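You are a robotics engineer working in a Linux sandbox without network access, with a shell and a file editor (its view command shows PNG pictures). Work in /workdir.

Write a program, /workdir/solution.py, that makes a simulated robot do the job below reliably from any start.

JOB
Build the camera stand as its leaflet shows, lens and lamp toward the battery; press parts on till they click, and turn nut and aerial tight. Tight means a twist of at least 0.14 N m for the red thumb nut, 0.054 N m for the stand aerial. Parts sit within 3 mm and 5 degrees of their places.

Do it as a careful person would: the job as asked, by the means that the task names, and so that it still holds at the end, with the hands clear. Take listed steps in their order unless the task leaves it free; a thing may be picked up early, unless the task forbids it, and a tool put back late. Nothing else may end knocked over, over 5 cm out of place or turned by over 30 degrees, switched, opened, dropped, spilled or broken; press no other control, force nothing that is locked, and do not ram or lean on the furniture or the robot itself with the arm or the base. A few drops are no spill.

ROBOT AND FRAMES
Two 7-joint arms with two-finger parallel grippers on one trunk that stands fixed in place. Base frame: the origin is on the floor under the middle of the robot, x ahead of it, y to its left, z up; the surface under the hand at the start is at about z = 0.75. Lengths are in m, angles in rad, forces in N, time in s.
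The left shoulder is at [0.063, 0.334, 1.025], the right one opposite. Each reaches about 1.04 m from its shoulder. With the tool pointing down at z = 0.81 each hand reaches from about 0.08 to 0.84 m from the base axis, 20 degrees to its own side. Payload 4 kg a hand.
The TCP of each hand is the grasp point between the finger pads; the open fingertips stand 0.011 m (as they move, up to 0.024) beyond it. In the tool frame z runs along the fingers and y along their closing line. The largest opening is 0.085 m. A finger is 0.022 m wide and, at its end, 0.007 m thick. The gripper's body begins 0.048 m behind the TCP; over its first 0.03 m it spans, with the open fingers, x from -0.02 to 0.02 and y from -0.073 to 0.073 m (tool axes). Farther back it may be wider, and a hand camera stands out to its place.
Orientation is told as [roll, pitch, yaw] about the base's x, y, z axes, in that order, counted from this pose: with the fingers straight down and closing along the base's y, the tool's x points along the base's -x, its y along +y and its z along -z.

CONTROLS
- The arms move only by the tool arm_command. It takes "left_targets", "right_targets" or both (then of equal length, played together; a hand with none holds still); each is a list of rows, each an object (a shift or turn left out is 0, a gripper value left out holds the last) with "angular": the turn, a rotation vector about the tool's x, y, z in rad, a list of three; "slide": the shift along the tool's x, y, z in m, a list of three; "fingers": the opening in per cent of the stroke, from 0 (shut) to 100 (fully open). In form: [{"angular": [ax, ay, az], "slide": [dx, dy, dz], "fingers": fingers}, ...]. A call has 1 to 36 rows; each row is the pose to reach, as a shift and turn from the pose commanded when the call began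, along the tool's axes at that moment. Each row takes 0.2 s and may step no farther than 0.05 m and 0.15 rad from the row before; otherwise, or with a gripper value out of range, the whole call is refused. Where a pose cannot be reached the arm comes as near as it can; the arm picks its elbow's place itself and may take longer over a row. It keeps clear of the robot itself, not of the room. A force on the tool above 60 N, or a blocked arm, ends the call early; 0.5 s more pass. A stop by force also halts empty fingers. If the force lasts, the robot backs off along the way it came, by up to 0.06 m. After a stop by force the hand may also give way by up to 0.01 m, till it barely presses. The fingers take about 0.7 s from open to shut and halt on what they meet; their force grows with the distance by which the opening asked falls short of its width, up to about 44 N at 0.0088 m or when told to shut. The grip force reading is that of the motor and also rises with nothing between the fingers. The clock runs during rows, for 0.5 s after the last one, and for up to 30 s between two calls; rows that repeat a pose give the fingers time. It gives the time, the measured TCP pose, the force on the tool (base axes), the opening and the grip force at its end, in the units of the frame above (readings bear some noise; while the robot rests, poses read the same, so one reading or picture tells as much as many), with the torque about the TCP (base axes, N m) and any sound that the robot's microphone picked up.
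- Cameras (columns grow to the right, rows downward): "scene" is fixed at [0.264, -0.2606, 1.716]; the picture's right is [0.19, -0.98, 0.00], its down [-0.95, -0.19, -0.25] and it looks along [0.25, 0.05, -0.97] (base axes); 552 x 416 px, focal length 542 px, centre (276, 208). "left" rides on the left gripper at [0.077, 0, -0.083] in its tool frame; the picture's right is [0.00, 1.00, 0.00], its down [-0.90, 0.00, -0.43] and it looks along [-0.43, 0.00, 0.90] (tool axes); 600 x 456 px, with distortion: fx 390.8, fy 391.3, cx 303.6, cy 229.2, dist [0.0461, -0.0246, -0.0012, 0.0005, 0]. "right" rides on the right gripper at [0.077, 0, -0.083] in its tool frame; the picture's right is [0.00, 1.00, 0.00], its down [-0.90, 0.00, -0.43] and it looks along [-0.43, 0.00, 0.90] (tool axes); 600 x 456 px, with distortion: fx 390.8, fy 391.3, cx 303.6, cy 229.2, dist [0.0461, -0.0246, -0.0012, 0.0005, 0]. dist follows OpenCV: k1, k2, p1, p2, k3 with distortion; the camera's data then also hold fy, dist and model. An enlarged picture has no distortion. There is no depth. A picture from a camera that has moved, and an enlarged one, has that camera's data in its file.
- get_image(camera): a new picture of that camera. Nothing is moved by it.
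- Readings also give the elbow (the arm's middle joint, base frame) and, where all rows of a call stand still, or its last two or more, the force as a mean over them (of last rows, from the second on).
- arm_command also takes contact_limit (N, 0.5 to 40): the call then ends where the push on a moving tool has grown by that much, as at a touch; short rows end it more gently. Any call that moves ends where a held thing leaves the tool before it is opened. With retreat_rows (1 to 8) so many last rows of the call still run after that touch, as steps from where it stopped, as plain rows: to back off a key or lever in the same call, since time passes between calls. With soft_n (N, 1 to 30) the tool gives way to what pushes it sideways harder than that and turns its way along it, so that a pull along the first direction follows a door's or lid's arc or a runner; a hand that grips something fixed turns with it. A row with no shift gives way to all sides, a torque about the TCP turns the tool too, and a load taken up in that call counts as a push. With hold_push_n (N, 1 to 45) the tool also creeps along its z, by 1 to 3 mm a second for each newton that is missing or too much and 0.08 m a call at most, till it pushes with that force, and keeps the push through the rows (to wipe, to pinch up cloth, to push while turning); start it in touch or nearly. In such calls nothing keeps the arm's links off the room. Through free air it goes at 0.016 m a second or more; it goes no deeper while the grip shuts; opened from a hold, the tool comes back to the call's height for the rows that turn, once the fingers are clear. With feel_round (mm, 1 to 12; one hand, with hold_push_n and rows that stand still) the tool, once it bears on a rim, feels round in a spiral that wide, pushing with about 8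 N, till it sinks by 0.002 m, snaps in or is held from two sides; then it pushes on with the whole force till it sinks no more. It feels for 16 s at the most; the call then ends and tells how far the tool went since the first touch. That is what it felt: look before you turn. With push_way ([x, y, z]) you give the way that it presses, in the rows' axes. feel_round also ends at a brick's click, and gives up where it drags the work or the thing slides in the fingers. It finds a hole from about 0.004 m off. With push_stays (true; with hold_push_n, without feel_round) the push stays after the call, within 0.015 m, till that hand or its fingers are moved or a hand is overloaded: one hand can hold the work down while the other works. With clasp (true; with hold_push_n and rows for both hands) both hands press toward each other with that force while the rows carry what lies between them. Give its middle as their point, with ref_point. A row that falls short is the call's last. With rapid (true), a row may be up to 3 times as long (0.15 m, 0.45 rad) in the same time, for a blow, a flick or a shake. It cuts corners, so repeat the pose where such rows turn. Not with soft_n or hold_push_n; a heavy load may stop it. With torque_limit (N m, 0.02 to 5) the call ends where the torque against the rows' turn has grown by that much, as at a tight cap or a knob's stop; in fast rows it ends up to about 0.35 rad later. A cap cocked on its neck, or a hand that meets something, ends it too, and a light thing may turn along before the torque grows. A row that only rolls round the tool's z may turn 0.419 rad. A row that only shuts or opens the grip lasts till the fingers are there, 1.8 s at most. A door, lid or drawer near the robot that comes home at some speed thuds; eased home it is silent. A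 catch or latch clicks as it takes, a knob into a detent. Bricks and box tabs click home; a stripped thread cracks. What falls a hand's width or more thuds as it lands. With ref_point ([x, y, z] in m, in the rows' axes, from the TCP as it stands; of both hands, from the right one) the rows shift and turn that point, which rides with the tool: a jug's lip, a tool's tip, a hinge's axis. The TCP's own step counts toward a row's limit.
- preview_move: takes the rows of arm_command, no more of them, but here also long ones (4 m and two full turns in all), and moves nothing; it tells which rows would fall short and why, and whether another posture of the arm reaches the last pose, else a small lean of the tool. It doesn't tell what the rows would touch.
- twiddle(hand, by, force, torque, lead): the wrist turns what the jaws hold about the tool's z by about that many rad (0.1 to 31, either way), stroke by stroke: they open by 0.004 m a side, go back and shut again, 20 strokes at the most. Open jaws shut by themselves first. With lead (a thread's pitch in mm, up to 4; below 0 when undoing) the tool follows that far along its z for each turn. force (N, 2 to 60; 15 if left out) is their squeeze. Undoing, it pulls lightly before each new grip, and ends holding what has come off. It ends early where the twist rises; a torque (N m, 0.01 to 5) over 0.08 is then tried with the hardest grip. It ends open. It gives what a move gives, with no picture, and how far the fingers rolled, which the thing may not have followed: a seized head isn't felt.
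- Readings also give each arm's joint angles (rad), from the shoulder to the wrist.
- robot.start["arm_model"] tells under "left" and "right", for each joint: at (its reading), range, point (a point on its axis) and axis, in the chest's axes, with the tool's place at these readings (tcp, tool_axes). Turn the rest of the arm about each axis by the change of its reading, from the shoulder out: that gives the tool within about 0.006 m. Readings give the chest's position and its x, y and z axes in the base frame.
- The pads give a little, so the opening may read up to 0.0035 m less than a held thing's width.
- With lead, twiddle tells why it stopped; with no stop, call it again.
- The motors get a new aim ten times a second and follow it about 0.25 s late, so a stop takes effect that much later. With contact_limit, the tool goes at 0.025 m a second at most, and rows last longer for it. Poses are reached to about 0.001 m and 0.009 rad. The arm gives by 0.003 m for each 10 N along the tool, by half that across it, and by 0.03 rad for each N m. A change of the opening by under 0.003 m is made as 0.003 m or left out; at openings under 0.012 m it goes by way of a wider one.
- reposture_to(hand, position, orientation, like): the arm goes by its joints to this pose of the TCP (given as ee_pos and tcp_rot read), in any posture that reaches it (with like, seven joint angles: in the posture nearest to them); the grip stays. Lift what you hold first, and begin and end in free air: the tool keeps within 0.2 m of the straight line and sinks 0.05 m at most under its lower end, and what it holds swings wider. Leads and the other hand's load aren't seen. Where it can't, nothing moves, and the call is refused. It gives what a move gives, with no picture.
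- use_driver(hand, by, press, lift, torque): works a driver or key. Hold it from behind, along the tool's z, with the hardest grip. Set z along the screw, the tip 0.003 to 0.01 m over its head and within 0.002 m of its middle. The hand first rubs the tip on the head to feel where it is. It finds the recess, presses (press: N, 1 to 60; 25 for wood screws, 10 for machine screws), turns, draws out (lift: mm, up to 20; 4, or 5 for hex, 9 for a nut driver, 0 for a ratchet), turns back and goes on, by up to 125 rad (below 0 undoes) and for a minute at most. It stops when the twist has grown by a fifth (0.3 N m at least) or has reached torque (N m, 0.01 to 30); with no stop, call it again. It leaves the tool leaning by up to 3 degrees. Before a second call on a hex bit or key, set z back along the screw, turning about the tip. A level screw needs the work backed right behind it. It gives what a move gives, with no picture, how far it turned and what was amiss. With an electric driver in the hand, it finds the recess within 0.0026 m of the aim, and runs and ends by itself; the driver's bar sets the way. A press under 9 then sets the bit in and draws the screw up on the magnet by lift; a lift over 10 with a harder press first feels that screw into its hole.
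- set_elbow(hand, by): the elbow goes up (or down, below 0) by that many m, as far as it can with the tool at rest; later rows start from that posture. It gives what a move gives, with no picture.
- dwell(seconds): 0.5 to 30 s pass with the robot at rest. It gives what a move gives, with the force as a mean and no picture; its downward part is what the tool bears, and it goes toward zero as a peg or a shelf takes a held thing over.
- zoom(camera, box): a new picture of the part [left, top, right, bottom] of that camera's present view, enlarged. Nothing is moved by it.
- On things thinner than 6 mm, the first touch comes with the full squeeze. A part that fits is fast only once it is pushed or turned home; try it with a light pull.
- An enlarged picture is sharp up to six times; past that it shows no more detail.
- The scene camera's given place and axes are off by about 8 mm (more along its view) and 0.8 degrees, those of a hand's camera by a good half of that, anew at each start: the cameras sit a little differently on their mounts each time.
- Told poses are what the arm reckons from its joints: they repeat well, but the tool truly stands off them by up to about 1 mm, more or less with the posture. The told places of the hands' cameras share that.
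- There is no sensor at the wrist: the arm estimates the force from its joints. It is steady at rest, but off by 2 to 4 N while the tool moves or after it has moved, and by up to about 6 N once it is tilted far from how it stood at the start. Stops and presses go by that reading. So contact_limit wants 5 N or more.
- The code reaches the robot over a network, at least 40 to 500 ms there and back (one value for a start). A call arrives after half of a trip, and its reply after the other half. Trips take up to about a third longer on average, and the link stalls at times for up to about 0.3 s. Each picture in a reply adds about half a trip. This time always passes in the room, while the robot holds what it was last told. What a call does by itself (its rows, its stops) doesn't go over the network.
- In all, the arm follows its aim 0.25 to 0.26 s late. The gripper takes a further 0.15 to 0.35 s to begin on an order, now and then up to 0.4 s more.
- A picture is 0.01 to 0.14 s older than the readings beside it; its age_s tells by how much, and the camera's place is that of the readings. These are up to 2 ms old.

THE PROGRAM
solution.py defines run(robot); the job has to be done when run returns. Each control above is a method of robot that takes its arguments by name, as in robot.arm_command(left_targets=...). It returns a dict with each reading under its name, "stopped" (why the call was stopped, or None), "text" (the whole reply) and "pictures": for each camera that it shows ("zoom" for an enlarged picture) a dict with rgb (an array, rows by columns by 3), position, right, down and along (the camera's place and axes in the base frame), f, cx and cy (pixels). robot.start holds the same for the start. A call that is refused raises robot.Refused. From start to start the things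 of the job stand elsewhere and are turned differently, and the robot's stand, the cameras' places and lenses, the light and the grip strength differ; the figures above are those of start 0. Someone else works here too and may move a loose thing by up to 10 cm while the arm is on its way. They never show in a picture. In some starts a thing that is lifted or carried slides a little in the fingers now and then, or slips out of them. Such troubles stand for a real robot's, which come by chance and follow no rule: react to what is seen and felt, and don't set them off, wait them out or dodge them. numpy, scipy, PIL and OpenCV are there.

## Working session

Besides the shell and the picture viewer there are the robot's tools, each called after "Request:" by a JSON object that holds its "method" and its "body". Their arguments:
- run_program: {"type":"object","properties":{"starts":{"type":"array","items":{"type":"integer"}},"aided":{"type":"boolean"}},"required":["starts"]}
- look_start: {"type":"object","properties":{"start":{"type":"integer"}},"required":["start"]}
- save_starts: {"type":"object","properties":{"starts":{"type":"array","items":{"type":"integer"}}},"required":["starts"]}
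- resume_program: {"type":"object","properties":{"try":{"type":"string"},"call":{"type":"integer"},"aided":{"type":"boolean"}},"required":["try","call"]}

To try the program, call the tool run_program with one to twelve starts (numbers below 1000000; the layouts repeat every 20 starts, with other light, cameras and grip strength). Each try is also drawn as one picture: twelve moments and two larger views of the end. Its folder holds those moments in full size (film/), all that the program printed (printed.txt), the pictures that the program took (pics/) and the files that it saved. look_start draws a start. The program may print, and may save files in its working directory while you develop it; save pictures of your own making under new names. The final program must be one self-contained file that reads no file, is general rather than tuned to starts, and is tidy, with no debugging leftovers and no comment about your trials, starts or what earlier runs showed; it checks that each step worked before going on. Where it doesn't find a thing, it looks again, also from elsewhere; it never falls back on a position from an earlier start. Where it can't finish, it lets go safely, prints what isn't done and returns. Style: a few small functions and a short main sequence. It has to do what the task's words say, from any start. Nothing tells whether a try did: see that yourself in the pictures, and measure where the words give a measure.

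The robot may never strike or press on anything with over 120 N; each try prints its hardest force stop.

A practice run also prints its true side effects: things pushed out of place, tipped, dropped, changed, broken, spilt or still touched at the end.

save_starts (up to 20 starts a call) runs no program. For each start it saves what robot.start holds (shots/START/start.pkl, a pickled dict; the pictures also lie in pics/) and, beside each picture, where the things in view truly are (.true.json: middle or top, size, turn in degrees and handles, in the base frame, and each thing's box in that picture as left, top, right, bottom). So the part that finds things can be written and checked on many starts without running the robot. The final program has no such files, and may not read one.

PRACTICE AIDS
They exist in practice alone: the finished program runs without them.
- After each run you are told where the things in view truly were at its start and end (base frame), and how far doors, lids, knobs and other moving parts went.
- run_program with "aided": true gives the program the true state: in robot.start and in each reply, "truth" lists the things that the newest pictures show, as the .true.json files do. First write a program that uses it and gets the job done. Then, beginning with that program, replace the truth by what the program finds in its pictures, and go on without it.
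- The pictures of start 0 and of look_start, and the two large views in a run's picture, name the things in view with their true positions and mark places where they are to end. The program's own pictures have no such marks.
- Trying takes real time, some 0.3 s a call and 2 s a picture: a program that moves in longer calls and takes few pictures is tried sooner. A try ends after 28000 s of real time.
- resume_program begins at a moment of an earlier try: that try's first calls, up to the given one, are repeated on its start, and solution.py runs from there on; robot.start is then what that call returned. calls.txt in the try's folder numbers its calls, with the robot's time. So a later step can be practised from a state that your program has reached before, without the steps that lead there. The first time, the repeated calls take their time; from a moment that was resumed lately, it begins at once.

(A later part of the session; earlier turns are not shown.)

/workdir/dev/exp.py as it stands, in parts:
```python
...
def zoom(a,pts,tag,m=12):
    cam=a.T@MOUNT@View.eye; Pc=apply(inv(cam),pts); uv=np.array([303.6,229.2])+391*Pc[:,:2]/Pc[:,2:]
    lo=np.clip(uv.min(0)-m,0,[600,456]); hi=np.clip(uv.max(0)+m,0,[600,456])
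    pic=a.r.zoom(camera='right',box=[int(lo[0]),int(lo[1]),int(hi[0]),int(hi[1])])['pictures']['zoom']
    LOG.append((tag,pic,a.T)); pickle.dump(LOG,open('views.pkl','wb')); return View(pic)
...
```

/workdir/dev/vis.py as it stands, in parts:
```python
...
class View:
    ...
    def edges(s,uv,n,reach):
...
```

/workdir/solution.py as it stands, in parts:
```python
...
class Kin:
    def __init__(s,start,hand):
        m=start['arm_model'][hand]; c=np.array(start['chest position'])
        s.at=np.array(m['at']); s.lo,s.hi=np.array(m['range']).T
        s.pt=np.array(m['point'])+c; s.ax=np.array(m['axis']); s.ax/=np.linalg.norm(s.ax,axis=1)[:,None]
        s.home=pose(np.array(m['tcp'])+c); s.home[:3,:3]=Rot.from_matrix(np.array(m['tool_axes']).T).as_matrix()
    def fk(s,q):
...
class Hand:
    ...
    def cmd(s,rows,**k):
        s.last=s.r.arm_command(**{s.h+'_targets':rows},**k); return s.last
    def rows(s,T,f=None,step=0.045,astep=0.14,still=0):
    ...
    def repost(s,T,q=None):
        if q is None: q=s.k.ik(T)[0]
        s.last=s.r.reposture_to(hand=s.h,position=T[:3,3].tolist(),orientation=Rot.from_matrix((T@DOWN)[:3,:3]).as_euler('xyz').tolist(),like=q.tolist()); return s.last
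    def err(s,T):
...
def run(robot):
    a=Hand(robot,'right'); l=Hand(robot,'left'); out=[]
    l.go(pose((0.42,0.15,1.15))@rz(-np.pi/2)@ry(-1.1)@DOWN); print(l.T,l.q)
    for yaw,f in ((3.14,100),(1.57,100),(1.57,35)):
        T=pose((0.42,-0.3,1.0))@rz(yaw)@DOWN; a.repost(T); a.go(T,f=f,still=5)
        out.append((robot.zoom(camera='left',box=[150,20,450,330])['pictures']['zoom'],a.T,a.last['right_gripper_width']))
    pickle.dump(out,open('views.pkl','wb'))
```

View /workdir/tmp/a.png

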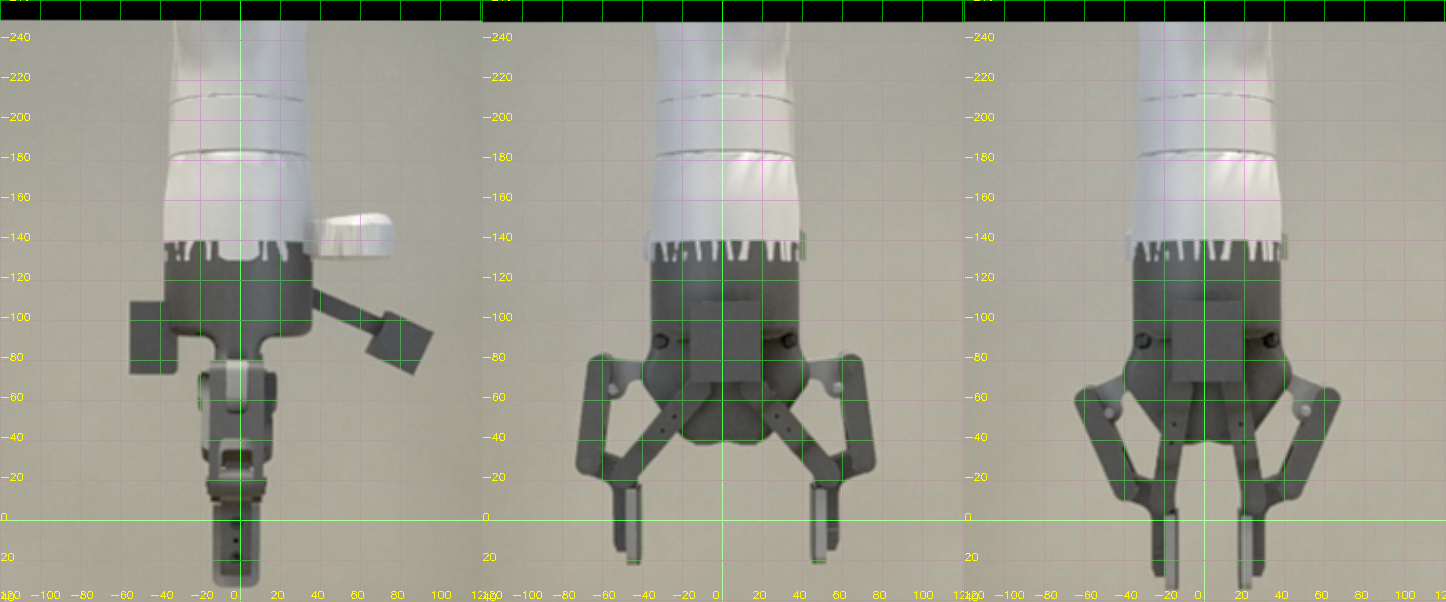

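```bash
cd /workdir
mkdir -p src; cat > src/1_geometry.py <<'E'
import itertools

import cv2
import numpy as np
from scipy.spatial.transform import Rotation

# ---------------------------------------------------------------- geometry
# Poses are 4 x 4 matrices. Lengths are in millimetres throughout; only the calls to the robot use metres.

TABLE = 750.0
inv = np.linalg.inv


def pose(shift=(0, 0, 0), turn=(0, 0, 0)):
    T = np.eye(4)
    T[:3, :3] = cv2.Rodrigues(np.array(turn, float))[0]
    T[:3, 3] = shift
    return T


def at(x=0.0, y=0.0, z=0.0):
    return pose((x, y, z))


def rx(degrees):
    return pose(turn=(np.radians(degrees), 0, 0))


def ry(degrees):
    return pose(turn=(0, np.radians(degrees), 0))


def rz(degrees):
    return pose(turn=(0, 0, np.radians(degrees)))


def turn_of(T):
    return Rotation.from_matrix(T[:3, :3]).as_rotvec()


def apply(T, points):
    """The points (n x 3) as seen from outside the frame T, or outside each of a stack of frames."""
    return points @ np.swapaxes(T[..., :3, :3], -1, -2) + T[..., None, :3, 3]


def unit(v):
    return v / np.maximum(np.linalg.norm(v, axis=-1, keepdims=True), 1e-12)


def gap(A, B):
    """The distance (mm) and the angle (degrees) between two poses."""
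    return np.linalg.norm(A[:3, 3] - B[:3, 3]), np.degrees(np.linalg.norm(turn_of(inv(A) @ B)))


def wrap(angle):
    return (angle + np.pi) % (2 * np.pi) - np.pi


def heading(T):
    """The compass direction (rad) of a tool's closing line."""
    return np.arctan2(-T[0, 1], T[1, 1])


HERE = np.eye(4)
DOWN = ry(180)


E
cat > src/2_shapes.py <<'E'
# ---------------------------------------------------------------- shapes

def rect(width, depth):
    return np.array([[1, -1], [1, 1], [-1, 1], [-1, -1]]) * [width / 2, depth / 2]


def ring(diameter, sides=24):
    angles = (np.arange(sides) + 0.5) * 2 * np.pi / sides
    return np.c_[np.cos(angles), np.sin(angles)] * diameter / 2


class Solid:
    """A convex body between a lower and an upper outline. Without height it is a mark drawn on a face."""

    def __init__(self, lower, upper, z0, z1, colour, place, bevel=0.0):
        count = len(lower)
        low, high = apply(place, np.c_[lower, [z0] * count]), apply(place, np.c_[upper, [z1] * count])
        next_low, next_high = np.roll(low, -1, 0), np.roll(high, -1, 0)
        up = np.tile(place[:3, 2], (count, 1))
        self.flat, self.colour, self.bevel, self.corners = z0 == z1, colour, bevel, np.r_[low, high]
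        side = up if self.flat else unit(np.cross(next_low - low, high - low))
        self.normals = np.r_[side, up[:1], -up[:1]]
        self.offsets = (self.normals * np.r_[low, high[:1], low[:1]]).sum(1)
        self.edges = [(high, next_high, side, up, count < 13 or (side[0] @ up[0]) < 0.3 or self.flat)]
        if not self.flat:
            self.edges += [(low, next_low, side, -up, count < 13 or (side[0] @ up[0]) > -0.3),
                           (low, high, np.roll(side, 1, 0), side, count < 9)]

    def entry(self, points, rays):
        """How far each ray runs until it enters the body; infinity where it misses."""
        rate = rays @ self.normals.T
        run = (self.offsets - 0.05 - points @ self.normals.T) / np.where(np.abs(rate) < 1e-9, 1e-9, rate)
        enter, leave = np.where(rate < 0, run, -1e9).max(1), np.where(rate >= 0, run, 1e9).min(1)
        return np.where(leave > np.maximum(enter, 0.2), enter, np.inf)


def box(width, depth, z0, z1, colour=None, place=HERE, bevel=0.7):
    return Solid(rect(width, depth), rect(width, depth), z0, z1, colour, place, bevel)


def rod(lower, upper, z0, z1, colour=None, place=HERE, sides=24):
    return Solid(ring(lower, sides), ring(upper, sides), z0, z1, colour, place)


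def mark(outline, place, colour=None):
    return Solid(outline, outline, 0, 0, colour, place)


class Shape:
    """Solids and marks, with sample points along all their edges."""

    def __init__(self, *pieces, spacing=1.5):
        self.pieces = pieces
        self.solids = [piece for piece in pieces if not piece.flat]
        self.corners = np.vstack([solid.corners for solid in self.solids])
        self.middle = (self.corners.min(0) + self.corners.max(0)) / 2
        samples = []
        for piece in pieces:
            for starts, ends, first, second, sharp in piece.edges:
                for a, b, n1, n2 in zip(starts, ends, first, second):
                    count = max(1, int(np.linalg.norm(b - a) / spacing))
                    samples += [np.r_[a + (i + 0.5) / count * (b - a), unit(b - a), n1, n2, piece.bevel, sharp]
                                for i in range(count)]
        self.samples = np.array(samples)

    def hides(self, points, eye):
        rays, reach = unit(eye - points), np.linalg.norm(eye - points, axis=1)
        return np.any([solid.entry(points, rays) < reach for solid in self.solids], axis=0)

    def contour(self, eye):
        """The edge points that show from the eye, and the edges' directions there."""
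        points, along, n1, n2, bevel, sharp = np.split(self.samples, [3, 6, 9, 12, 13], axis=1)
        rays = unit(eye - points)
        front1, front2 = (rays * n1).sum(1) > 0, (rays * n2).sum(1) > 0
        rim = front1 != front2
        shown = rim | (front1 & front2 & (sharp[:, 0] > 0))
        shown[shown] = ~self.hides(points[shown], eye)
        out, across = n1 + n2, unit(np.cross(rays, along))
        across *= np.sign((across * out).sum(1))[:, None]
        rounded = points + bevel * (np.where(rim[:, None], across, unit(out)) - out)
        return rounded[shown], along[shown]


# Each part stands upright in its own frame: the origin is in its underside and its front looks along -y.
FRONT = rx(90)
SHAPES = {
    "foot": Shape(box(150, 110, 1.2, 20, "grey", bevel=3),
                  box(36, 36, 20, 39.7, "grey", at(0, 20)), mark(rect(27.5, 27.5), at(0, 20, 39.7), "black"),
                  box(48.8, 24.8, 20, 35.7, "black", at(0, -36)), mark(rect(43.5, 19.6), at(0, -36, 35.7), "black"),
                  rod(5.6, 5.6, 20, 27.3, "brass", at(58, -36)), spacing=2.5),
    "battery": Shape(box(40, 16, 0, 48, "blue", bevel=1), mark(rect(32, 20.4), at(0, -8, 31.8) @ FRONT, "white")),
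    "aerial": Shape(rod(13, 13, 0, 12, "brass"), rod(13, 13, 12, 30, "black"), rod(13, 8, 30, 74, "black")),
    "column": Shape(box(24, 24, 0, 85, "steel"), box(14, 14, 85, 94, "steel"), rod(6, 6, 94, 109, "steel")),
    "bridge": Shape(box(164, 30, 0, 9.5, "black"), mark(rect(14.7, 14.7), at(0, 0, 9.5)),
                    box(17.6, 10.4, 9.5, 18.3, "white", at(-58)), box(17.6, 10.4, 9.5, 18.3, "white", at(58))),
    "nut": Shape(rod(17.5, 17.5, 0, 3.2, "red"), rod(26.6, 26.6, 3.2, 13.6, "red", sides=12),
                 mark(ring(6.6), at(0, 0, 13.6)), spacing=1),
    "camera": Shape(box(42, 30, 0, 10, "white"), box(42, 30, 10, 32, "white"), box(42, 30, 32, 48, "white"),
                    rod(24, 24, 0, 7, "black", at(0, -15, 24) @ FRONT),
                    mark(ring(6.4), at(0, 0, 48)), mark(ring(6.7), at(13, 6, 48), "black"),
                    mark(rect(21, 13.5), rx(180))),
    "lamp": Shape(box(50, 26, 0, 10, "black"), box(50, 26, 10, 52, "black"), box(50, 6, 0, 10, "black", at(0, -16)),
                  box(5, 6, 10, 46, "black", at(-22.5, -16)), box(5, 6, 10, 46, "black", at(22.5, -16)),
                  mark(rect(21, 13.5), rx(180))),
    "filter": Shape(box(42, 4, 0, 54, "orange", bevel=0.3)),
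    "microphone": Shape(rod(3.4, 3.4, 1, 14, "brass"), rod(13, 13, 14, 40, "steel"), rod(13, 20.7, 40, 43.1, "black"),
                        rod(20.7, 20.7, 43.1, 56.7, "black"), rod(20.7, 15, 56.7, 60, "black"), spacing=1),
    "rack": Shape(box(180, 40, 0, 20, "grey"), spacing=3),
}


E
cat > src/3_sight.py <<'E'
# ---------------------------------------------------------------- pictures

MOUNT = at(77.5, -0.9, -83.5) @ ry(-25.47) @ rz(90)


def fingertip(opening):
    """How far the fingertips stand beyond the TCP."""
    return np.sqrt(57.0 ** 2 - (opening / 2 - 5.5) ** 2) - 32.5


def hand_boxes(opening):
    """The hand as boxes in the tool frame: width, depth, lowest z, highest z, and x, y of the middle."""
    tip, half = fingertip(opening), opening / 2
    boxes = [(40, 84, -100, -48, 0, 0), (76, 76, -300, -98, 0, 0), (24, 38, -118, -81, -44, 0),
             (36, 32, -113, -83, 79, 0), (40, 90, -162, -141, 57, 0)]
    for side in (-1, 1):
        boxes += [(22, 7, tip - 38, tip, 0, side * (half + 3.5)), (20, 7, tip - 42, tip - 6, 0, side * (half + 10.5)),
                  (30, 31, tip - 60, tip - 39, 0, side * (half + 16.5)), (40, 50, -90, tip - 60, 0, side * 49)]
    return boxes


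class View:
    """A picture from the hand camera, free of distortion. `correction` takes the told camera pose to the true one."""

    correction = HERE

    def __init__(self, picture, opening):
        self.rgb, self.f, self.centre = picture["rgb"], picture["f"], np.array([picture["cx"], picture["cy"]])
        if "dist" in picture:
            lens = np.array([[self.f, 0, picture["cx"]], [0, picture["fy"], picture["cy"]], [0, 0, 1]])
            ideal = np.array([[self.f, 0, picture["cx"]], [0, self.f, picture["cy"]], [0, 0, 1]])
            maps = cv2.initUndistortRectifyMap(lens, np.array(picture["dist"]), None, ideal,
                                               self.rgb.shape[1::-1], cv2.CV_32FC1)
            self.rgb = cv2.remap(self.rgb, *maps, cv2.INTER_LINEAR, borderMode=cv2.BORDER_REPLICATE)
        axes = Rotation.from_matrix(np.array([picture["right"], picture["down"], picture["along"]]).T)
        self.told = pose(1000 * np.array(picture["position"]), axes.as_rotvec())
        self.tool = self.told @ inv(MOUNT)
        self.tone = cv2.GaussianBlur(np.log(self.rgb.astype(np.float32) + 25), (0, 0), 0.8)
        self.fingers = Shape(*[box(w + 2, d + 2, z0, z1 + 1, place=at(x, y))
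                               for w, d, z0, z1, x, y in hand_boxes(opening)[5:]], spacing=1e3)

    @property
    def camera(self):
        return self.told @ View.correction

    def pixels(self, seen):
        """Where points given in the camera's frame fall in the picture."""
        return self.centre + self.f * seen[..., :2] / np.maximum(seen[..., 2:], 1)

    def within(self, pixels):
        return ((pixels > 3) & (pixels < np.array(self.rgb.shape[1::-1]) - 4)).all(-1)

    def nearest_edges(self, pixels, normals, reach):
        """For each pixel the offset of the likeliest edge along its normal, and that edge's contrast."""
        steps = np.arange(-reach - 2, reach + 3)
        profile = 0
        for aside in (-2, 0, 2):
            line = (pixels + aside * normals[:, ::-1] * [1, -1])[:, None] + steps[:, None] * normals[:, None]
            profile = profile + cv2.remap(self.tone, line.astype(np.float32), None, cv2.INTER_LINEAR,
                                          borderMode=cv2.BORDER_REPLICATE) / 3
        slope, steps = np.linalg.norm(profile[:, 2:] - profile[:, :-2], axis=2), steps[2:-2]
        before, here, after = slope[:, :-2], slope[:, 1:-1], slope[:, 2:]
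        merit = np.where((here >= before) & (here > after), here / (here + 0.15), 0) * np.exp(-(steps / reach) ** 2)
        best = np.arange(len(pixels)), merit.argmax(1)
        bend = np.minimum(before[best] - 2 * here[best] + after[best], -1e-6)
        offsets = steps[best[1]] + np.clip((before[best] - after[best]) / bend / 2, -0.5, 0.5)
        return offsets, np.where(merit[best] > 0, here[best], 0)

    def match(self, shape, T, reach, blockers=()):
        """Pairs the shape's contour with edges in the picture up to `reach` mm off.

        Gives the contour points (camera frame), the way each is measured, how far off it is (mm) and the contrast.
        """
        camera = self.camera
        points, along = shape.contour((inv(T) @ camera)[:3, 3])
        into = inv(camera) @ T
        seen = apply(into, points)
        shown = self.within(self.pixels(seen))
        for other, place in [(self.fingers, self.tool), *blockers]:
            eye = (inv(place) @ camera)[:3, 3]
            shown[shown] = ~other.hides(apply(inv(place) @ T, points[shown]), eye)
        if not shown.any():
            return np.zeros((0, 3)), np.zeros((0, 3)), np.zeros(0), np.zeros(0)
        seen, along = seen[shown], along[shown] @ into[:3, :3].T
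        normals = unit(self.pixels(seen + 0.1 * along) - self.pixels(seen))[:, ::-1] * [1, -1]
        scale = self.f / seen[:, 2]
        offsets, contrast = self.nearest_edges(self.pixels(seen), normals, max(2, round(reach * scale.mean())))
        ways = np.c_[normals, -(normals * seen[:, :2]).sum(1) / seen[:, 2]]
        return seen, ways, offsets / scale, contrast


ON_TABLE = (30, 30, 0.01, 0.01, 0.01, 500)
FINE = (3, 2, 1.5, 1, 0.7, 0.7)
COARSE = (8, 6, 4) + FINE


def fit(views, shape, T, freedom=ON_TABLE, frame=None, reaches=FINE, blockers=(), calibrate=False):
    """Moves the pose T until the shape's contour lies on the edges in all views.

    `freedom` is how far it may be expected to shift (mm) and turn (mrad) along the axes of `frame`.
    With `calibrate` the camera's place on the hand is fitted too. Gives the pose and the share of contour found.
    """
    frame = pose(T[:3, 3]) if frame is None else frame
    stiffness = np.diag(0.2 / np.r_[freedom, (5, 5, 5, 8, 8, 8) if calibrate else [1e-6] * 6] ** 2)
    first, mounted, total, found = T, View.correction, np.zeros(12), 0.0
    for reach in reaches:
        slopes, misses, contrasts = [], [], []
        for view in views:
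            seen, ways, off, contrast = view.match(shape, T, reach, blockers)
            into = inv(frame) @ view.camera
            local, local_ways = apply(into, seen), ways @ into[:3, :3].T
            slopes.append(np.c_[local_ways, np.cross(local, local_ways) / 1000, -ways, -np.cross(seen, ways) / 1000])
            misses.append(off)
            contrasts.append(contrast)
        J, miss, contrast = np.vstack(slopes), np.concatenate(misses), np.concatenate(contrasts)
        if len(miss) < 12:
            return first, 0.0
        step = np.zeros(12)
        for _ in range(5):
            weight = (contrast / (contrast + 0.1)) ** 2 / (1 + (3 * (miss - J @ step) / reach) ** 2) ** 2
            step = np.linalg.solve(J.T @ (J * weight[:, None]) + stiffness, J.T @ (weight * miss) - stiffness @ total)
        total += step
        T = frame @ pose(total[:3], total[3:6] / 1000) @ inv(frame) @ first
        if calibrate:
            View.correction = mounted @ pose(total[6:9], total[9:] / 1000)
        found = np.mean(np.minimum(contrast / 0.08, 1) ** 2 * (np.abs(miss - J @ step) < 0.6 * reach))
    return T, found


E
cat > src/5_arm.py <<'E'
# ---------------------------------------------------------------- the arm

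def turns_zyz(R):
    return np.arctan2(R[..., 1, 2], R[..., 0, 2]), np.arccos(np.clip(R[..., 2, 2], -1, 1)), \
        np.arctan2(R[..., 2, 1], -R[..., 2, 0])


class Reach:
    """The right arm's inverse kinematics, for a row of elbow places."""

    SWIVELS = np.radians(np.arange(-60, 61, 15))

    def __init__(self, start):
        model = start["arm_model"]["right"]
        joints = 1000 * (np.array(model["point"]) + start["chest position"])
        self.shoulder, self.limits = joints[1], np.array(model["range"])
        self.upper, self.fore = np.linalg.norm(joints[3] - joints[1]), np.linalg.norm(joints[5] - joints[3])
        self.hand = 1000 * np.linalg.norm(np.array(model["tcp"]) - model["point"][5])
        self.straight = np.array(model["tool_axes"]).T
        for axis, angle in list(zip(model["axis"], model["at"]))[::-1]:
            self.straight = pose(turn=-angle * np.array(axis))[:3, :3] @ self.straight

    def postures(self, tools):
        """Joint angles (poses x swivels x 7) and how much room each posture leaves (rad, below 0 if out of reach)."""
        line = tools[:, :3, 3] - self.hand * tools[:, :3, 2] - self.shoulder
        span, line = np.linalg.norm(line, axis=1)[:, None], unit(line)[:, None]
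        bend = np.arccos(np.clip((span ** 2 - self.upper ** 2 - self.fore ** 2) / (2 * self.upper * self.fore), -1, 1))
        rise = np.arctan2(self.fore * np.sin(bend), self.upper + self.fore * np.cos(bend))[..., None]
        up = unit([0, 0, 1] - line * line[..., 2:])
        out = np.cos(self.SWIVELS)[:, None] * up + np.sin(self.SWIVELS)[:, None] * np.cross(line, up)
        upper = np.cos(rise) * line + np.sin(rise) * out
        hinge = np.cross(out, line)
        fore = unit(span[..., None] * line - self.upper * upper)
        q1, q2, q3 = turns_zyz(np.stack([np.cross(hinge, upper), hinge, upper], -1))
        q5, q6, q7 = turns_zyz(np.stack([np.cross(hinge, fore), hinge, fore], -2)
                               @ (tools[:, None, :3, :3] @ self.straight.T))
        back = np.abs(q3) > 2
        q1, q2, q3 = np.where(back, wrap(q1 + np.pi), q1), np.where(back, -q2, q2), np.where(back, wrap(q3 + np.pi), q3)
        angles = np.stack([q1, q2, -q3, bend + 0 * q1, -q5, q6, -q7], -1)
        room = np.minimum(angles - self.limits[:, 0], self.limits[:, 1] - angles).min(-1)
        room = np.minimum.reduce([room, q6 - 0.1, bend - 0.2 + 0 * q1, 2.2 - np.abs(q5)])
        return angles, np.minimum(room, 0.5) - 0.25 * (self.SWIVELS - 0.2) ** 2

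    def room(self, *stages):
        """The room left along each of several moves; every stage is a stack with one pose per move."""
        angles, rooms = zip(*[self.postures(np.array(stage)) for stage in stages])
        rolls = np.array(angles)[..., 6]
        return np.where(np.ptp(rolls, axis=0) < 2, np.min(rooms, axis=0), -1).max(1)

    def posture(self, *tools):
        """The best joint angles for the first pose, given that the others are to follow."""
        angles, rooms = self.postures(np.array(tools))
        return angles[0, rooms.min(0).argmax()]


def glide(A, B, spin=None, stride=45.0, twist=0.14):
    """Poses along the straight way from A to B, turning by `spin` (rad) about the upright."""
    spin = wrap(heading(B) - heading(A)) if spin is None else spin
    rest = turn_of(inv(A) @ pose(turn=(0, 0, -spin)) @ B)
    shift = B[:3, 3] - A[:3, 3]
    count = int(max(np.linalg.norm(shift) / stride, (abs(spin) + np.linalg.norm(rest)) / twist)) + 1
    path = []
    for share in np.arange(1, count + 1) / count:
        T = pose(turn=(0, 0, share * spin)) @ A @ pose(turn=share * rest)
        T[:3, 3] = A[:3, 3] + share * shift
        path.append(T)
    return path


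class Arm:
    """One arm with its gripper and camera."""

    def __init__(self, robot, side):
        self.robot, self.side, self.reply, self.heard = robot, side, robot.start, []
        self.lens = robot.start["pictures"][side]

    def reading(self, name):
        return np.array(self.reply[f"{self.side}_{name}"])

    @property
    def tool(self):
        return pose(1000 * self.reading("ee_pos"), Rotation.from_euler("xyz", self.reading("tcp_rot")).as_rotvec()) @ DOWN

    @property
    def opening(self):
        return 1000 * float(self.reading("gripper_width"))

    def call(self, control, **arguments):
        self.reply = getattr(self.robot, control)(**arguments)
        return self.reply["stopped"]

    def rows(self, rows, **options):
        return self.call("arm_command", **{f"{self.side}_targets": rows}, **options)

    def follow(self, path, **options):
        """Runs through the poses; gives the reason if it was stopped on the way."""
        for first in range(0, len(path), 18):
            steps = [inv(self.tool) @ T for T in path[first:first + 18]]
            stopped = self.rows([{"slide": (step[:3, 3] / 1000).tolist(), "angular": turn_of(step).tolist()}
                                 for step in steps], **options)
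            if stopped:
                return stopped
        return None

    def move(self, T, stride=40.0, **options):
        return self.follow(glide(self.tool, T, stride=stride, twist=0.13) + [T], **options)

    def trim(self, T):
        """Takes out what is left of the offset from T, down to the arm's own step."""
        for _ in range(3):
            if np.abs(self.tool[:3, 3] - T[:3, 3]).max() > 0.6 or gap(self.tool, T)[1] > 0.55:
                self.move(T)

    def rise(self, height):
        return self.move(at(z=height) @ self.tool)

    def reposture(self, T, angles):
        orientation = Rotation.from_matrix((T @ DOWN)[:3, :3]).as_euler("xyz")
        try:
            self.call("reposture_to", hand=self.side, position=(T[:3, 3] / 1000).tolist(),
                      orientation=orientation.tolist(), like=angles.tolist())
        except self.robot.Refused:
            pass

    def open(self, opening):
        self.rows([{"fingers": float(np.clip(opening / 0.85, 0, 100))}])

    def picture(self):
        return View(self.robot.get_image(camera=self.side)["pictures"][self.side], self.opening)

    def close_up(self, points, margin=10.0):
        """An enlarged picture of the points with a margin (mm) round them."""
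        seen = apply(inv(self.tool @ MOUNT @ View.correction), points)
        depth = np.maximum(seen[:, 2:], 30)
        pixels = [self.lens["cx"], self.lens["cy"]] + self.lens["f"] * seen[:, :2] / depth
        size = np.array(self.lens["rgb"].shape[1::-1])
        border = margin * self.lens["f"] / depth.mean()
        low = np.clip(pixels.min(0) - border, 0, size - 80)
        high = np.clip(pixels.max(0) + border, low + 80, size)
        reply = self.robot.zoom(camera=self.side, box=[int(value) for value in (*low, *high)])
        return View(reply["pictures"]["zoom"], self.opening)


E
python3 - <<'E'
import pickle,time
src=''.join(open(f'/workdir/src/{n}.py').read() for n in ('1_geometry','2_shapes','3_sight','5_arm'))
t=time.time(); exec(src); print(time.time()-t)
np.set_printoptions(precision=3,suppress=True,linewidth=200)
d=pickle.load(open('/workdir/shots/0/start.pkl','rb')); r=Reach(d); print(r.upper,r.fore,r.hand,r.straight, fingertip(85),fingertip(0))
for T,q in [(at(450,-300,950)@rz(np.degrees(1.5))@ry(-57.3)@DOWN,[-0.257,0.648,0.44,1.874,-0.983,1.573,-0.435]),(at(450,-300,950)@rz(np.degrees(4.5))@DOWN,[0.428,0.314,0.457,1.84,-0.159,1.026,1.447]),(at(427.1,-524.7,1067.1)@DOWN,d['right_joint angles'])]:
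    a,m=r.postures(T[None]); i=np.abs(a[0]-q).sum(1).argmin(); print(q,a[0,i],np.degrees(r.SWIVELS[i]),m[0])
V=pickle.load(open('/workdir/runs/009_start0/views.pkl','rb')); print([v[3] for v in V if v[0]=='lamp'][2])
E
```

```text
0.5389761924743652
420.72400692140207 314.3884698903571 309.50025848131367 [[-1. -0. -0.]
 [ 0. -1. -0.]
 [-0. -0.  1.]] 10.858966777357601 24.234028589551087
[-0.257, 0.648, 0.44, 1.874, -0.983, 1.573, -0.435] [-0.253  0.657  0.428  1.874 -0.997  1.561 -0.44 ] -14.999999999999998 [-0.551 -0.183  0.144  0.427  0.49   0.499  0.474  0.414  0.321]
[0.428, 0.314, 0.457, 1.84, -0.159, 1.026, 1.447] [ 0.599  0.362  0.678  1.829 -0.26   1.04   1.539] -14.999999999999998 [0.111 0.257 0.369 0.447 0.49  0.499 0.474 0.414 0.321]
[-0.009, 0.279, 0.649, 1.51, -0.171, 1.41, -2.475] [ 0.047  0.304  0.719  1.502 -0.201  1.411 -2.461] -14.999999999999998 [-0.034  0.235  0.369  0.447  0.379  0.184 -0.037 -0.07  -0.002]
[-0.508  1.009 -0.045  0.609 -0.209  1.834 -0.918]
```

```bash
cd /workdir; sed -i 's/0.25 \* (self.SWIVELS - 0.2) \*\* 2/0.25 * self.SWIVELS ** 2/' src/5_arm.py
cat > src/6_plan.py <<'E'
# ---------------------------------------------------------------- planning

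def hand_points(opening):
    """Points all over the hand (tool frame), and which of them belong to the pads."""
    groups = []
    for width, depth, z0, z1, x, y in hand_boxes(opening):
        step = 7 if depth < 10 else 14
        axes = [np.linspace(low, high, int((high - low) / step) + 2) for low, high in
                ((x - width / 2, x + width / 2), (y - depth / 2, y + depth / 2), (z0, z1))]
        grid = np.stack(np.meshgrid(*axes, indexing="ij"), -1)
        skin = np.ones(grid.shape[:3], bool)
        skin[1:-1, 1:-1, 1:-1] = False
        groups.append(np.c_[grid[skin], np.full(skin.sum(), depth < 10)])
    points = np.vstack(groups)
    return points[:, :3], points[:, 3] > 0


class Ground:
    """A map of how high things stand on the table, grown by several margins."""

    MARGINS, PRICES = (0, 2.5, 5, 10, 20), np.array([100, 3, 1.5, 1, 0.5])

    def __init__(self, clutter, things):
        heights = clutter.copy()
        for name, T in things.items():
            for solid in SHAPES[name].solids:
                corners = apply(T, solid.corners)
                heights = np.maximum(heights, footprint(corners) * np.float32(corners[:, 2].max() - TABLE))
        self.levels = np.array([cv2.dilate(heights + margin * (heights > 0), disc(margin)) for margin in self.MARGINS])

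    def under(self, points):
        """How far each point lies under the map, for each margin."""
        row, column = cells(points)
        return self.levels[:, row, column] + TABLE - points[..., 2]

    def price(self, poses, points):
        """What it costs to have the points at each of the poses: 0 with room to spare, 100 or more on a clash."""
        return self.PRICES @ (self.under(apply(np.array(poses), points)).max(-1) > 0.5)

    def hand_price(self, tools, opening):
        points, pads = hand_points(opening)
        low = apply(np.array(tools), points[~pads])[..., 2].min(-1) < TABLE + 6
        return self.price(tools, points[~pads]) + 0.5 * self.price(tools, points[pads]) + 100 * low


# Across what each part may be gripped (turn of the hand in degrees: width), how high above its underside the
# fingertips are in a grip from above, and at what height a slanting or sideways grip aims.
ROUND = range(0, 360, 30)
GRIPS = {
    "battery": ({0: 16, 180: 16, 90: 40, 270: 40}, 24, 24),
    "aerial": (dict.fromkeys(ROUND, 13), 26, 30),
    "column": (dict.fromkeys((0, 90, 180, 270), 24), 56, 58),
    "bridge": ({0: 30, 180: 30}, 2.5, 5),
    "nut": (dict.fromkeys(ROUND, 25.7), 3.5, 8),
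    "camera": ({90: 42, 270: 42}, 22, 26),
    "lamp": ({90: 50, 270: 50}, 24, 28),
    "filter": ({0: 4, 180: 4}, 44.5, 46),
    "microphone": (dict.fromkeys((0, 90, 180, 270), 20.7), 42, 44),
}
# Where each part belongs: on which other part, at what pose in that one's frame, and in which turns it fits.
SEATS = {
    "battery": ("foot", at(0, -36, 20), (0,)),
    "aerial": ("foot", at(58, -36, 20), ROUND),
    "column": ("foot", at(0, 20, 20), (0, 90, 180, 270)),
    "bridge": ("foot", at(0, 20, 105), (0, 180)),
    "nut": ("foot", at(0, 20, 114.5), ROUND),
    "camera": ("foot", at(-58, 20, 114.5), (0,)),
    "lamp": ("foot", at(58, 20, 114.5), (0,)),
    "filter": ("lamp", at(0, -15, 10), (0, 180)),
    "microphone": ("camera", at(0, 0, 34), ROUND),
}
SPARE = 18.0
BACK_OFF = at(z=-65)
Move = collections.namedtuple("Move", "price grip width target")


def slant(tool):
    """How far the tool leans (degrees): above 0 with its camera on top, below 0 with its camera underneath."""
    return np.degrees(np.arctan2(tool[2, 0], -tool[2, 2]))


def grips(name, leans, *places):
    """The ways to hold a part (tool pose in its frame, width) that suit each of its places."""
    widths, upright, sideways = GRIPS[name]
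    for (turn, width), lean in itertools.product(widths.items(), leans):
        height, beyond = (upright, 0) if lean == 0 else (sideways, 10)
        grip = at(z=height) @ rz(turn) @ ry(lean) @ DOWN @ at(z=beyond - fingertip(width))
        tools = [T @ grip for T in places]
        if all(abs(tool[2, 1]) < 0.1 and -43 < slant(tool) < 58 for tool in tools):
            tips = [[-11, 0, fingertip(width)], [11, 0, fingertip(width)]]
            lack = max((TABLE + 2.5 - apply(tool, np.array(tips))[:, 2].min()) / -tool[2, 2] for tool in tools)
            yield grip @ at(z=-max(lack, 0)), width


def reach_price(reach, *stages):
    room = reach.room(*stages)
    return np.where(room < 0.03, 100, 0) + 16 * (0.5 - room) ** 2


def pick_price(ground, reach, tools, width):
    """What it costs to bring the open hand to each of the tool poses and to lift it from there."""
    tools = np.array(tools)
    spare = np.maximum(ground.hand_price(tools, width + SPARE), ground.hand_price(tools @ at(z=-30), width + SPARE))
    return spare + reach_price(reach, tools, tools @ BACK_OFF, at(z=90) @ tools)


def moves(ground, reach, name, source, targets, leans):
    """The ways to bring a part from `source` to one of the `targets` (all with the same side up), cheapest first."""
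    found = []
    for grip, width in grips(name, leans, source, targets[0]):
        taking = pick_price(ground, reach, [source @ grip], width)[0]
        if taking < 50:
            prices = taking + pick_price(ground, reach, np.array(targets) @ grip, width)
            found += [Move(price, grip, width, target) for price, target in zip(prices, targets) if price < 50]
    return sorted(found, key=lambda move: move.price)


E
cat > src/4_search.py <<'E'
# ---------------------------------------------------------------- finding things

CELL, CORNER, MAP = 2.5, np.array([100.0, -850.0]), (360, 460)


def cells(points):
    """The map's row and column under each point."""
    index = np.clip(np.round((points[..., :2] - CORNER) / CELL).astype(int), 0, np.array(MAP) - 1)
    return index[..., 0], index[..., 1]


def disc(radius):
    return cv2.getStructuringElement(cv2.MORPH_ELLIPSE, (2 * round(radius / CELL) + 1,) * 2)


def footprint(points):
    """A map that is 1 inside the points' outline."""
    outline = cv2.convexHull(np.stack(cells(points)[::-1], -1).astype(np.int32))
    return cv2.fillConvexPoly(np.zeros(MAP, np.uint8), outline, 1)


E
sed -i '1i import collections' src/1_geometry.py
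cat > dev/exp2.py <<'E'
import pickle
np.set_printoptions(precision=1,suppress=True,linewidth=200)
View.correction=pose([2.9862,0.3529,2.5936],np.array([-3.7804,-0.9696,-2.6369])/1000)
P={'foot':at(494.2,-307.5,750)@rz(-96.1),'battery':at(358.3,-414.9,758)@rz(37.8)@rx(-90)@at(0,0,-24),
 'lamp':at(540.3,-476,766)@rz(-96.9)@rx(90)@at(0,3,-26),'camera':at(396.7,-103.4,772)@rz(-34.2)@rx(90)@at(0,0,-24),
 'column':at(677.6,-410.8,750)@rz(-84.6),'bridge':at(640.7,-267.6,750)@rz(-68.3),'nut':at(592.8,-142.3,750)@rz(-14.9),
 'microphone':at(496.4,-173.7,758)@rz(-40.6)@ry(82)@at(0,0,-30),'aerial':at(554.7,-75.1,754),'filter':at(614.7,-75.1,754),'rack':at(555,-75,750)}
CL=np.zeros(MAP,np.float32); CL[:]=np.clip((CORNER[0]+CELL*np.arange(MAP[0])-735)*1.55,0,280)[:,None]
LOG=[]
def say(a,tag,goal=None):
    r=a.reply; ex={k:v for k,v in r.items() if not k.startswith(('left','right','chest','text','pictures','t','stopped'))}
    e='' if goal is None else (inv(goal)@a.tool@inv(a.G))[:3,3]
    print(' ',tag,e,'F',r['right_ft_force'],'M',r['right_torque'],'w',a.opening.__round__(1),r['right_finger_force'],r['stopped'] or '',ex or '')
def ground(skip): return Ground(CL,{n:T for n,T in P.items() if n!=skip})
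def travel(a,T,name=None,G=None):
    A=a.tool; q=a.reach.posture(T); spin=wrap(heading(T)-heading(A)); spin+=2*np.pi*round((q[6]-a.reading('joint angles')[6]-spin)/2/np.pi)
    pts=hand_points(a.opening)[0]
    if name: pts=np.r_[pts,apply(inv(G),SHAPES[name].samples[::5,:3])]
    path=np.array([A]+glide(A,T,spin,20)); need=ground(name).under(apply(path,pts))[-1].max(-1)+15
    top=max((path[:,2,3]+need).max(),A[2,3],T[2,3]); A2=at(z=top-A[2,3])@A; T2=at(z=top-T[2,3])@T
    s=a.follow(glide(A,A2)+glide(A2,T2,spin)+glide(T2,T)+[T]); a.trim(T)
    qn=a.reading('joint angles')
    print('  travel top',top.round(),s or '',np.array(gap(a.tool,T)),'dq',np.abs(qn-q).max().round(2), (qn*10,q*10) if np.abs(qn-q).max()>0.8 else '')
    if gap(a.tool,T)[0]>3 or np.abs(qn-q).max()>0.8: a.reposture(T,q)
def see(a,n,T,extra=None,**k):
    pts=apply(T,SHAPES[n].corners); v=a.close_up(pts if extra is None else np.r_[pts,extra]); T2,s=fit([v],SHAPES[n],T,reaches=COARSE[2:],**k); D=inv(T)@T2
    LOG.append((n,v.rgb,v.f,v.centre,v.told,T2)); pickle.dump(LOG,open('views.pkl','wb'))
    print('  see',n,D[:3,3],np.degrees(turn_of(D)),round(s,2)); return T2
def inhand(a,n):
    T=see(a,n,a.tool@inv(a.G),freedom=(3,1,1,5,100,5),frame=a.tool); a.G=inv(T)@a.tool
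def pick(a,n,m):
    a.open(m.width+SPARE); travel(a,P[n]@m.grip@BACK_OFF); P[n]=see(a,n,P[n])
    a.move(P[n]@m.grip,stride=15,contact_limit=8); a.trim(P[n]@m.grip); a.open(0); a.G=inv(P[n])@a.tool; a.rows([{},{}]); say(a,'gripped',P[n])
def spots(n,rest):
    g=ground(n); S=[at(x,y,TABLE) for x in range(380,600,30) for y in range(-540,-100,30)]
    pr=g.price(S,np.c_[np.r_[ring(120),ring(60),ring(10)],np.full(72,3)]); S=[S[i] for i in np.argsort(pr+[np.linalg.norm(s[:2,3]-P[n][:2,3])/300 for s in S])[:8]]
    R=rest.copy(); R[:3,3]=0; c=apply(R,SHAPES[n].corners); R=at(-c[:,0].mean(),-c[:,1].mean(),-c[:,2].min())@R
    return [s@rz(y)@R for s in S for y in ROUND]
def setdown(a,n,m):
    pick(a,n,m); travel(a,at(z=25)@m.target@a.G,n,a.G); inhand(a,n)
    a.move(at(z=5)@m.target@a.G); a.move(at(z=-4)@m.target@a.G,stride=1.5,contact_limit=6); say(a,'down',m.target)
    P[n]=a.tool@inv(a.G); a.open(m.width+SPARE); a.move(a.tool@BACK_OFF); P[n]=m.target
def fetch(a,n,leans=(0,)):
    print('==',n,a.reply['t'])
    for i in range(4):
        base,seat,turns=SEATS[n]; g=ground(n)
        ms=moves(g,a.reach,n,P[n],[P[base]@seat@rz(t) for t in turns],leans)
        if ms: break
        ms=moves(g,a.reach,n,P[n],spots(n,HERE),(-55,-35,35,55)) if n!='microphone' else []
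        if not ms or ms[0].price>8:
            S=spots(n,P[n]); ms=moves(g,a.reach,n,P[n],S,(-90,90))
            nxt=lambda U:min([pick_price(g,a.reach,[U@G],w)[0] for G,w in grips(n,leans if n=='microphone' else (-55,-35,35,55),U,at(z=TABLE))]+[99])
            ms=sorted(ms[:60],key=lambda m:m.price+nxt(m.target))
        print(' move',round(ms[0].price,1),round(slant(P[n]@ms[0].grip)),round(slant(ms[0].target@ms[0].grip)),ms[0].target[:3,3]); setdown(a,n,ms[0])
    m=ms[0]; print(' mount',round(m.price,1),m.width); pick(a,n,m); return inv(P[base])@m.target,m
def present(a,n,rel,h):
    base=SEATS[n][0]
    travel(a,at(z=h+15)@P[base]@rel@a.G,n,a.G); inhand(a,n)
    P[base]=see(a,base,P[base],blockers=[(SHAPES[n],a.tool@inv(a.G))]); goal=P[base]@rel
    a.move(at(z=h+3)@goal@a.G); a.trim(at(z=h+3)@goal@a.G); say(a,'above',goal); return goal
def way(a): return (a.tool[:3,:3].T@[0,0,-1]).tolist()
def press(a,n,h,leans=(0,)):
    rel,m=fetch(a,n,leans); goal=present(a,n,rel,h)
    a.move(at(z=-3)@goal@a.G,stride=2,contact_limit=8); say(a,'touch',goal)
    for f in (15,30,42):
        a.rows([{}]*8,hold_push_n=f,push_way=way(a)); say(a,'push%d'%f,goal)
    leave(a,n,m,goal)
def leave(a,n,m,goal):
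    a.open(m.width+SPARE); say(a,'open',goal); a.move(a.tool@BACK_OFF); P[n]=goal; see(a,n,goal,freedom=(2,2,2,20,20,30)); say(a,'left')
def screw(a,n,h,lead,torque):
    rel,m=fetch(a,n); goal=present(a,n,rel,h)
    a.move(at(z=-3)@goal@a.G,stride=1.5,contact_limit=6); say(a,'touch',goal)
    for i in range(4):
        a.call('twiddle',hand='right',by=20,lead=lead,torque=torque); say(a,'twiddle',goal); print(a.reply['t'],a.reply['text'].split('\n')[0],a.reply['text'].split('\n')[-1])
        if a.reply['stopped']: break
    leave(a,n,m,goal)
def start(robot):
    a=Arm(robot,'right'); a.reach=Reach(pickle.loads(MODEL)); return a
E
python3 - <<'E'
import pickle
d=pickle.load(open('/workdir/shots/0/start.pkl','rb'))
d2={k:d[k] for k in ('arm_model','chest position')}
open('/workdir/dev/exp2.py','a').write('MODEL=%r\n'%pickle.dumps(d2))
E
cat src/[1-6]*.py dev/exp2.py > solution.py; cat >> solution.py <<'E'
def run(robot):
    a=start(robot); l=Arm(robot,'left'); l.move(at(380,420,1100)@DOWN)
    press(a,'battery',16)
    screw(a,'aerial',8,0.75,0.07)
E
```

```text
(no output)
```

Request:
{"method": "run_program", "body": {"starts": [0]}}

```text
start 0: the program ran to its end; ended at 221 s after 84 calls; force stops 0; side effects: none; picture: runs/012_start0/film.png
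truly, at the start (base frame, m): stand foot middle [0.495, -0.308, 0.77], turned -96.0 degrees; stand bridge middle [0.641, -0.268, 0.759], turned -68.0 degrees; lamp filter middle [0.615, -0.075, 0.781], turned 0.0 degrees; stand battery middle [0.359, -0.415, 0.758], turned -142.0 degrees; stand aerial middle [0.555, -0.075, 0.791], turned -90.0 degrees; stand column middle [0.678, -0.412, 0.805], turned -85.0 degrees; red thumb nut middle [0.593, -0.142, 0.757], turned -15.0 degrees; stand camera middle [0.397, -0.103, 0.768], turned -34.0 degrees; stand lamp middle [0.541, -0.476, 0.766], turned -97.0 degrees; plug-in microphone middle [0.497, -0.174, 0.758], turned -171.0 degrees; thumb nut middle [0.46, 0.05, 0.757], turned -90.0 degrees; pack cover middle [0.48, 0.2, 0.754], turned -90.0 degrees; contact board middle [0.605, 0.05, 0.754], turned 0.0 degrees; pack base middle [0.565, 0.2, 0.8], turned -90.0 degrees; battery cell middle [0.69, 0.119, 0.786], turned -90.0 degrees; battery cell middle [0.69, 0.152, 0.786], turned -90.0 degrees
truly, at the end (base frame, m): stand foot middle [0.494, -0.307, 0.77], turned -96.0 degrees; stand bridge middle [0.641, -0.268, 0.759], turned -68.0 degrees; lamp filter middle [0.615, -0.075, 0.781], turned 0.0 degrees; stand battery middle [0.44, -0.541, 0.758], turned -22.0 degrees; stand aerial middle [0.452, -0.361, 0.808], turned -148.0 degrees; stand column middle [0.678, -0.412, 0.805], turned -85.0 degrees; red thumb nut middle [0.593, -0.142, 0.757], turned -15.0 degrees; stand camera middle [0.397, -0.103, 0.768], turned -34.0 degrees; stand lamp middle [0.541, -0.476, 0.766], turned -97.0 degrees; plug-in microphone middle [0.497, -0.174, 0.758], turned -171.0 degrees; camera stand leaflet middle [0.811, -0.345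, 0.883], turned -88.0 degrees; cell spacer middle [0.605, 0.35, 0.755], turned 0.0 degrees; pack cover middle [0.48, 0.2, 0.754], turned -90.0 degrees; thumb nut middle [0.46, 0.05, 0.757], turned -90.0 degrees; pack base middle [0.565, 0.2, 0.8], turned -90.0 degrees
35.0  {'hardest press of base, trunk or arm so far': '57 N', 'stops so far': 17}
  push30 [-0.5  0.3 -7.1] F [-7.1, -1.1, 30.4] M [0.13, 0.11, 0.25] w 0.0 35.2  {'hardest press of base, trunk or arm so far': '57 N', 'stops so far': 17}
  push42 [-0.5  0.3 -7.1] F [-8.9, -1.5, 41.0] M [0.19, 0.41, 0.25] w 0.0 35.7  {'hardest press of base, trunk or arm so far': '57 N', 'stops so far': 17}
  open [-0.5  1.1 -6.1] F [-0.6, 1.4, -0.1] M [-0.16, -0.1, 0.15] w 58.0 0.0  {'hardest press of base, trunk or arm so far': '57 N', 'stops so far': 17}
  see battery [-0.5 -3.9 -0.8] [-4.3  0.2  0. ] 0.51
  left  F [0.7, 0.5, -0.8] M [-0.09, 0.05, 0.15] w 58.0 0.2  {'hardest press of base, trunk or arm so far': '57 N', 'stops so far': 17}
== aerial 102.4
 mount 0.5 13
  travel top 887.0  [0.5 0.3] dq 0.06 
  see aerial [ 0.4  0.  -0. ] [  0.    0.  -29.9] 0.86
  gripped [ 0.  0. -0.] F [-0.2, 0.5, 1.0] M [-0.02, -0.1, 0.14] w 12.2 43.4  {'hardest press of base, trunk or arm so far': '57 N', 'stops so far': 17}
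  travel top 904.0  [0.4 0.3] dq 0.38 
  see aerial [-0.2  0.1 -0.1] [-0.1  1.   0. ] 0.8
  see foot [ 0.2 -0.2 -0. ] [-0.   0.   0.4] 0.66
  above [-0.8  0.2 10.9] F [-0.4, 0.7, -0.2] M [0.11, -0.04, 0.0] w 12.2 43.6  {'hardest press of base, trunk or arm so far': '57 N', 'stops so far': 17}
  touch [-0.1 -0.5  3.3] F [-1.0, -0.6, 0.5] M [0.12, -0.1, 0.12] w 12.2 43.8 stopped in row 9 (right hand): the force on the tool changed by as much as was asked; the commanded pose now lies on the row's line, as far along as the tool got {'hardest press of base, trunk or arm so far': '57 N', 'stops so far': 17}
  twiddle [0.4 0.  1.8] F [-1.2, 0.4, 0.6] M [-0.09, -0.17, 0.08] w 18.7 0.0  {'hardest press of base, trunk or arm so far': '57 N', 'stops so far': 17, 'fingers rolled': 14.835, 'strokes': 6}
182.5 t: 182.5 strokes: 6
  twiddle [-0.6 -0.8  0.5] F [-0.4, 0.1, -0.1] M [0.14, -0.07, 0.18] w 18.7 0.1 the twist at the wrist rose to the torque asked for {'hardest press of base, trunk or arm so far': '57 N', 'stops so far': 17, 'fingers rolled': 3.368, 'strokes': 4}
218.1 t: 218.1 stopped: the twist at the wrist rose to the torque asked for
  open [-0.6 -0.8  0.5] F [-0.3, 0.0, -0.2] M [0.17, -0.06, 0.18] w 31.0 0.1  {'hardest press of base, trunk or arm so far': '57 N', 'stops so far': 17}
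  see aerial [-0.5 -0.1  0.4] [-0.1  0.5  0. ] 0.8
  left  F [-0.4, 0.6, 0.5] M [0.03, -0.04, 0.03] w 31.0 0.1  {'hardest press of base, trunk or arm so far': '57 N', 'stops so far': 17}
```

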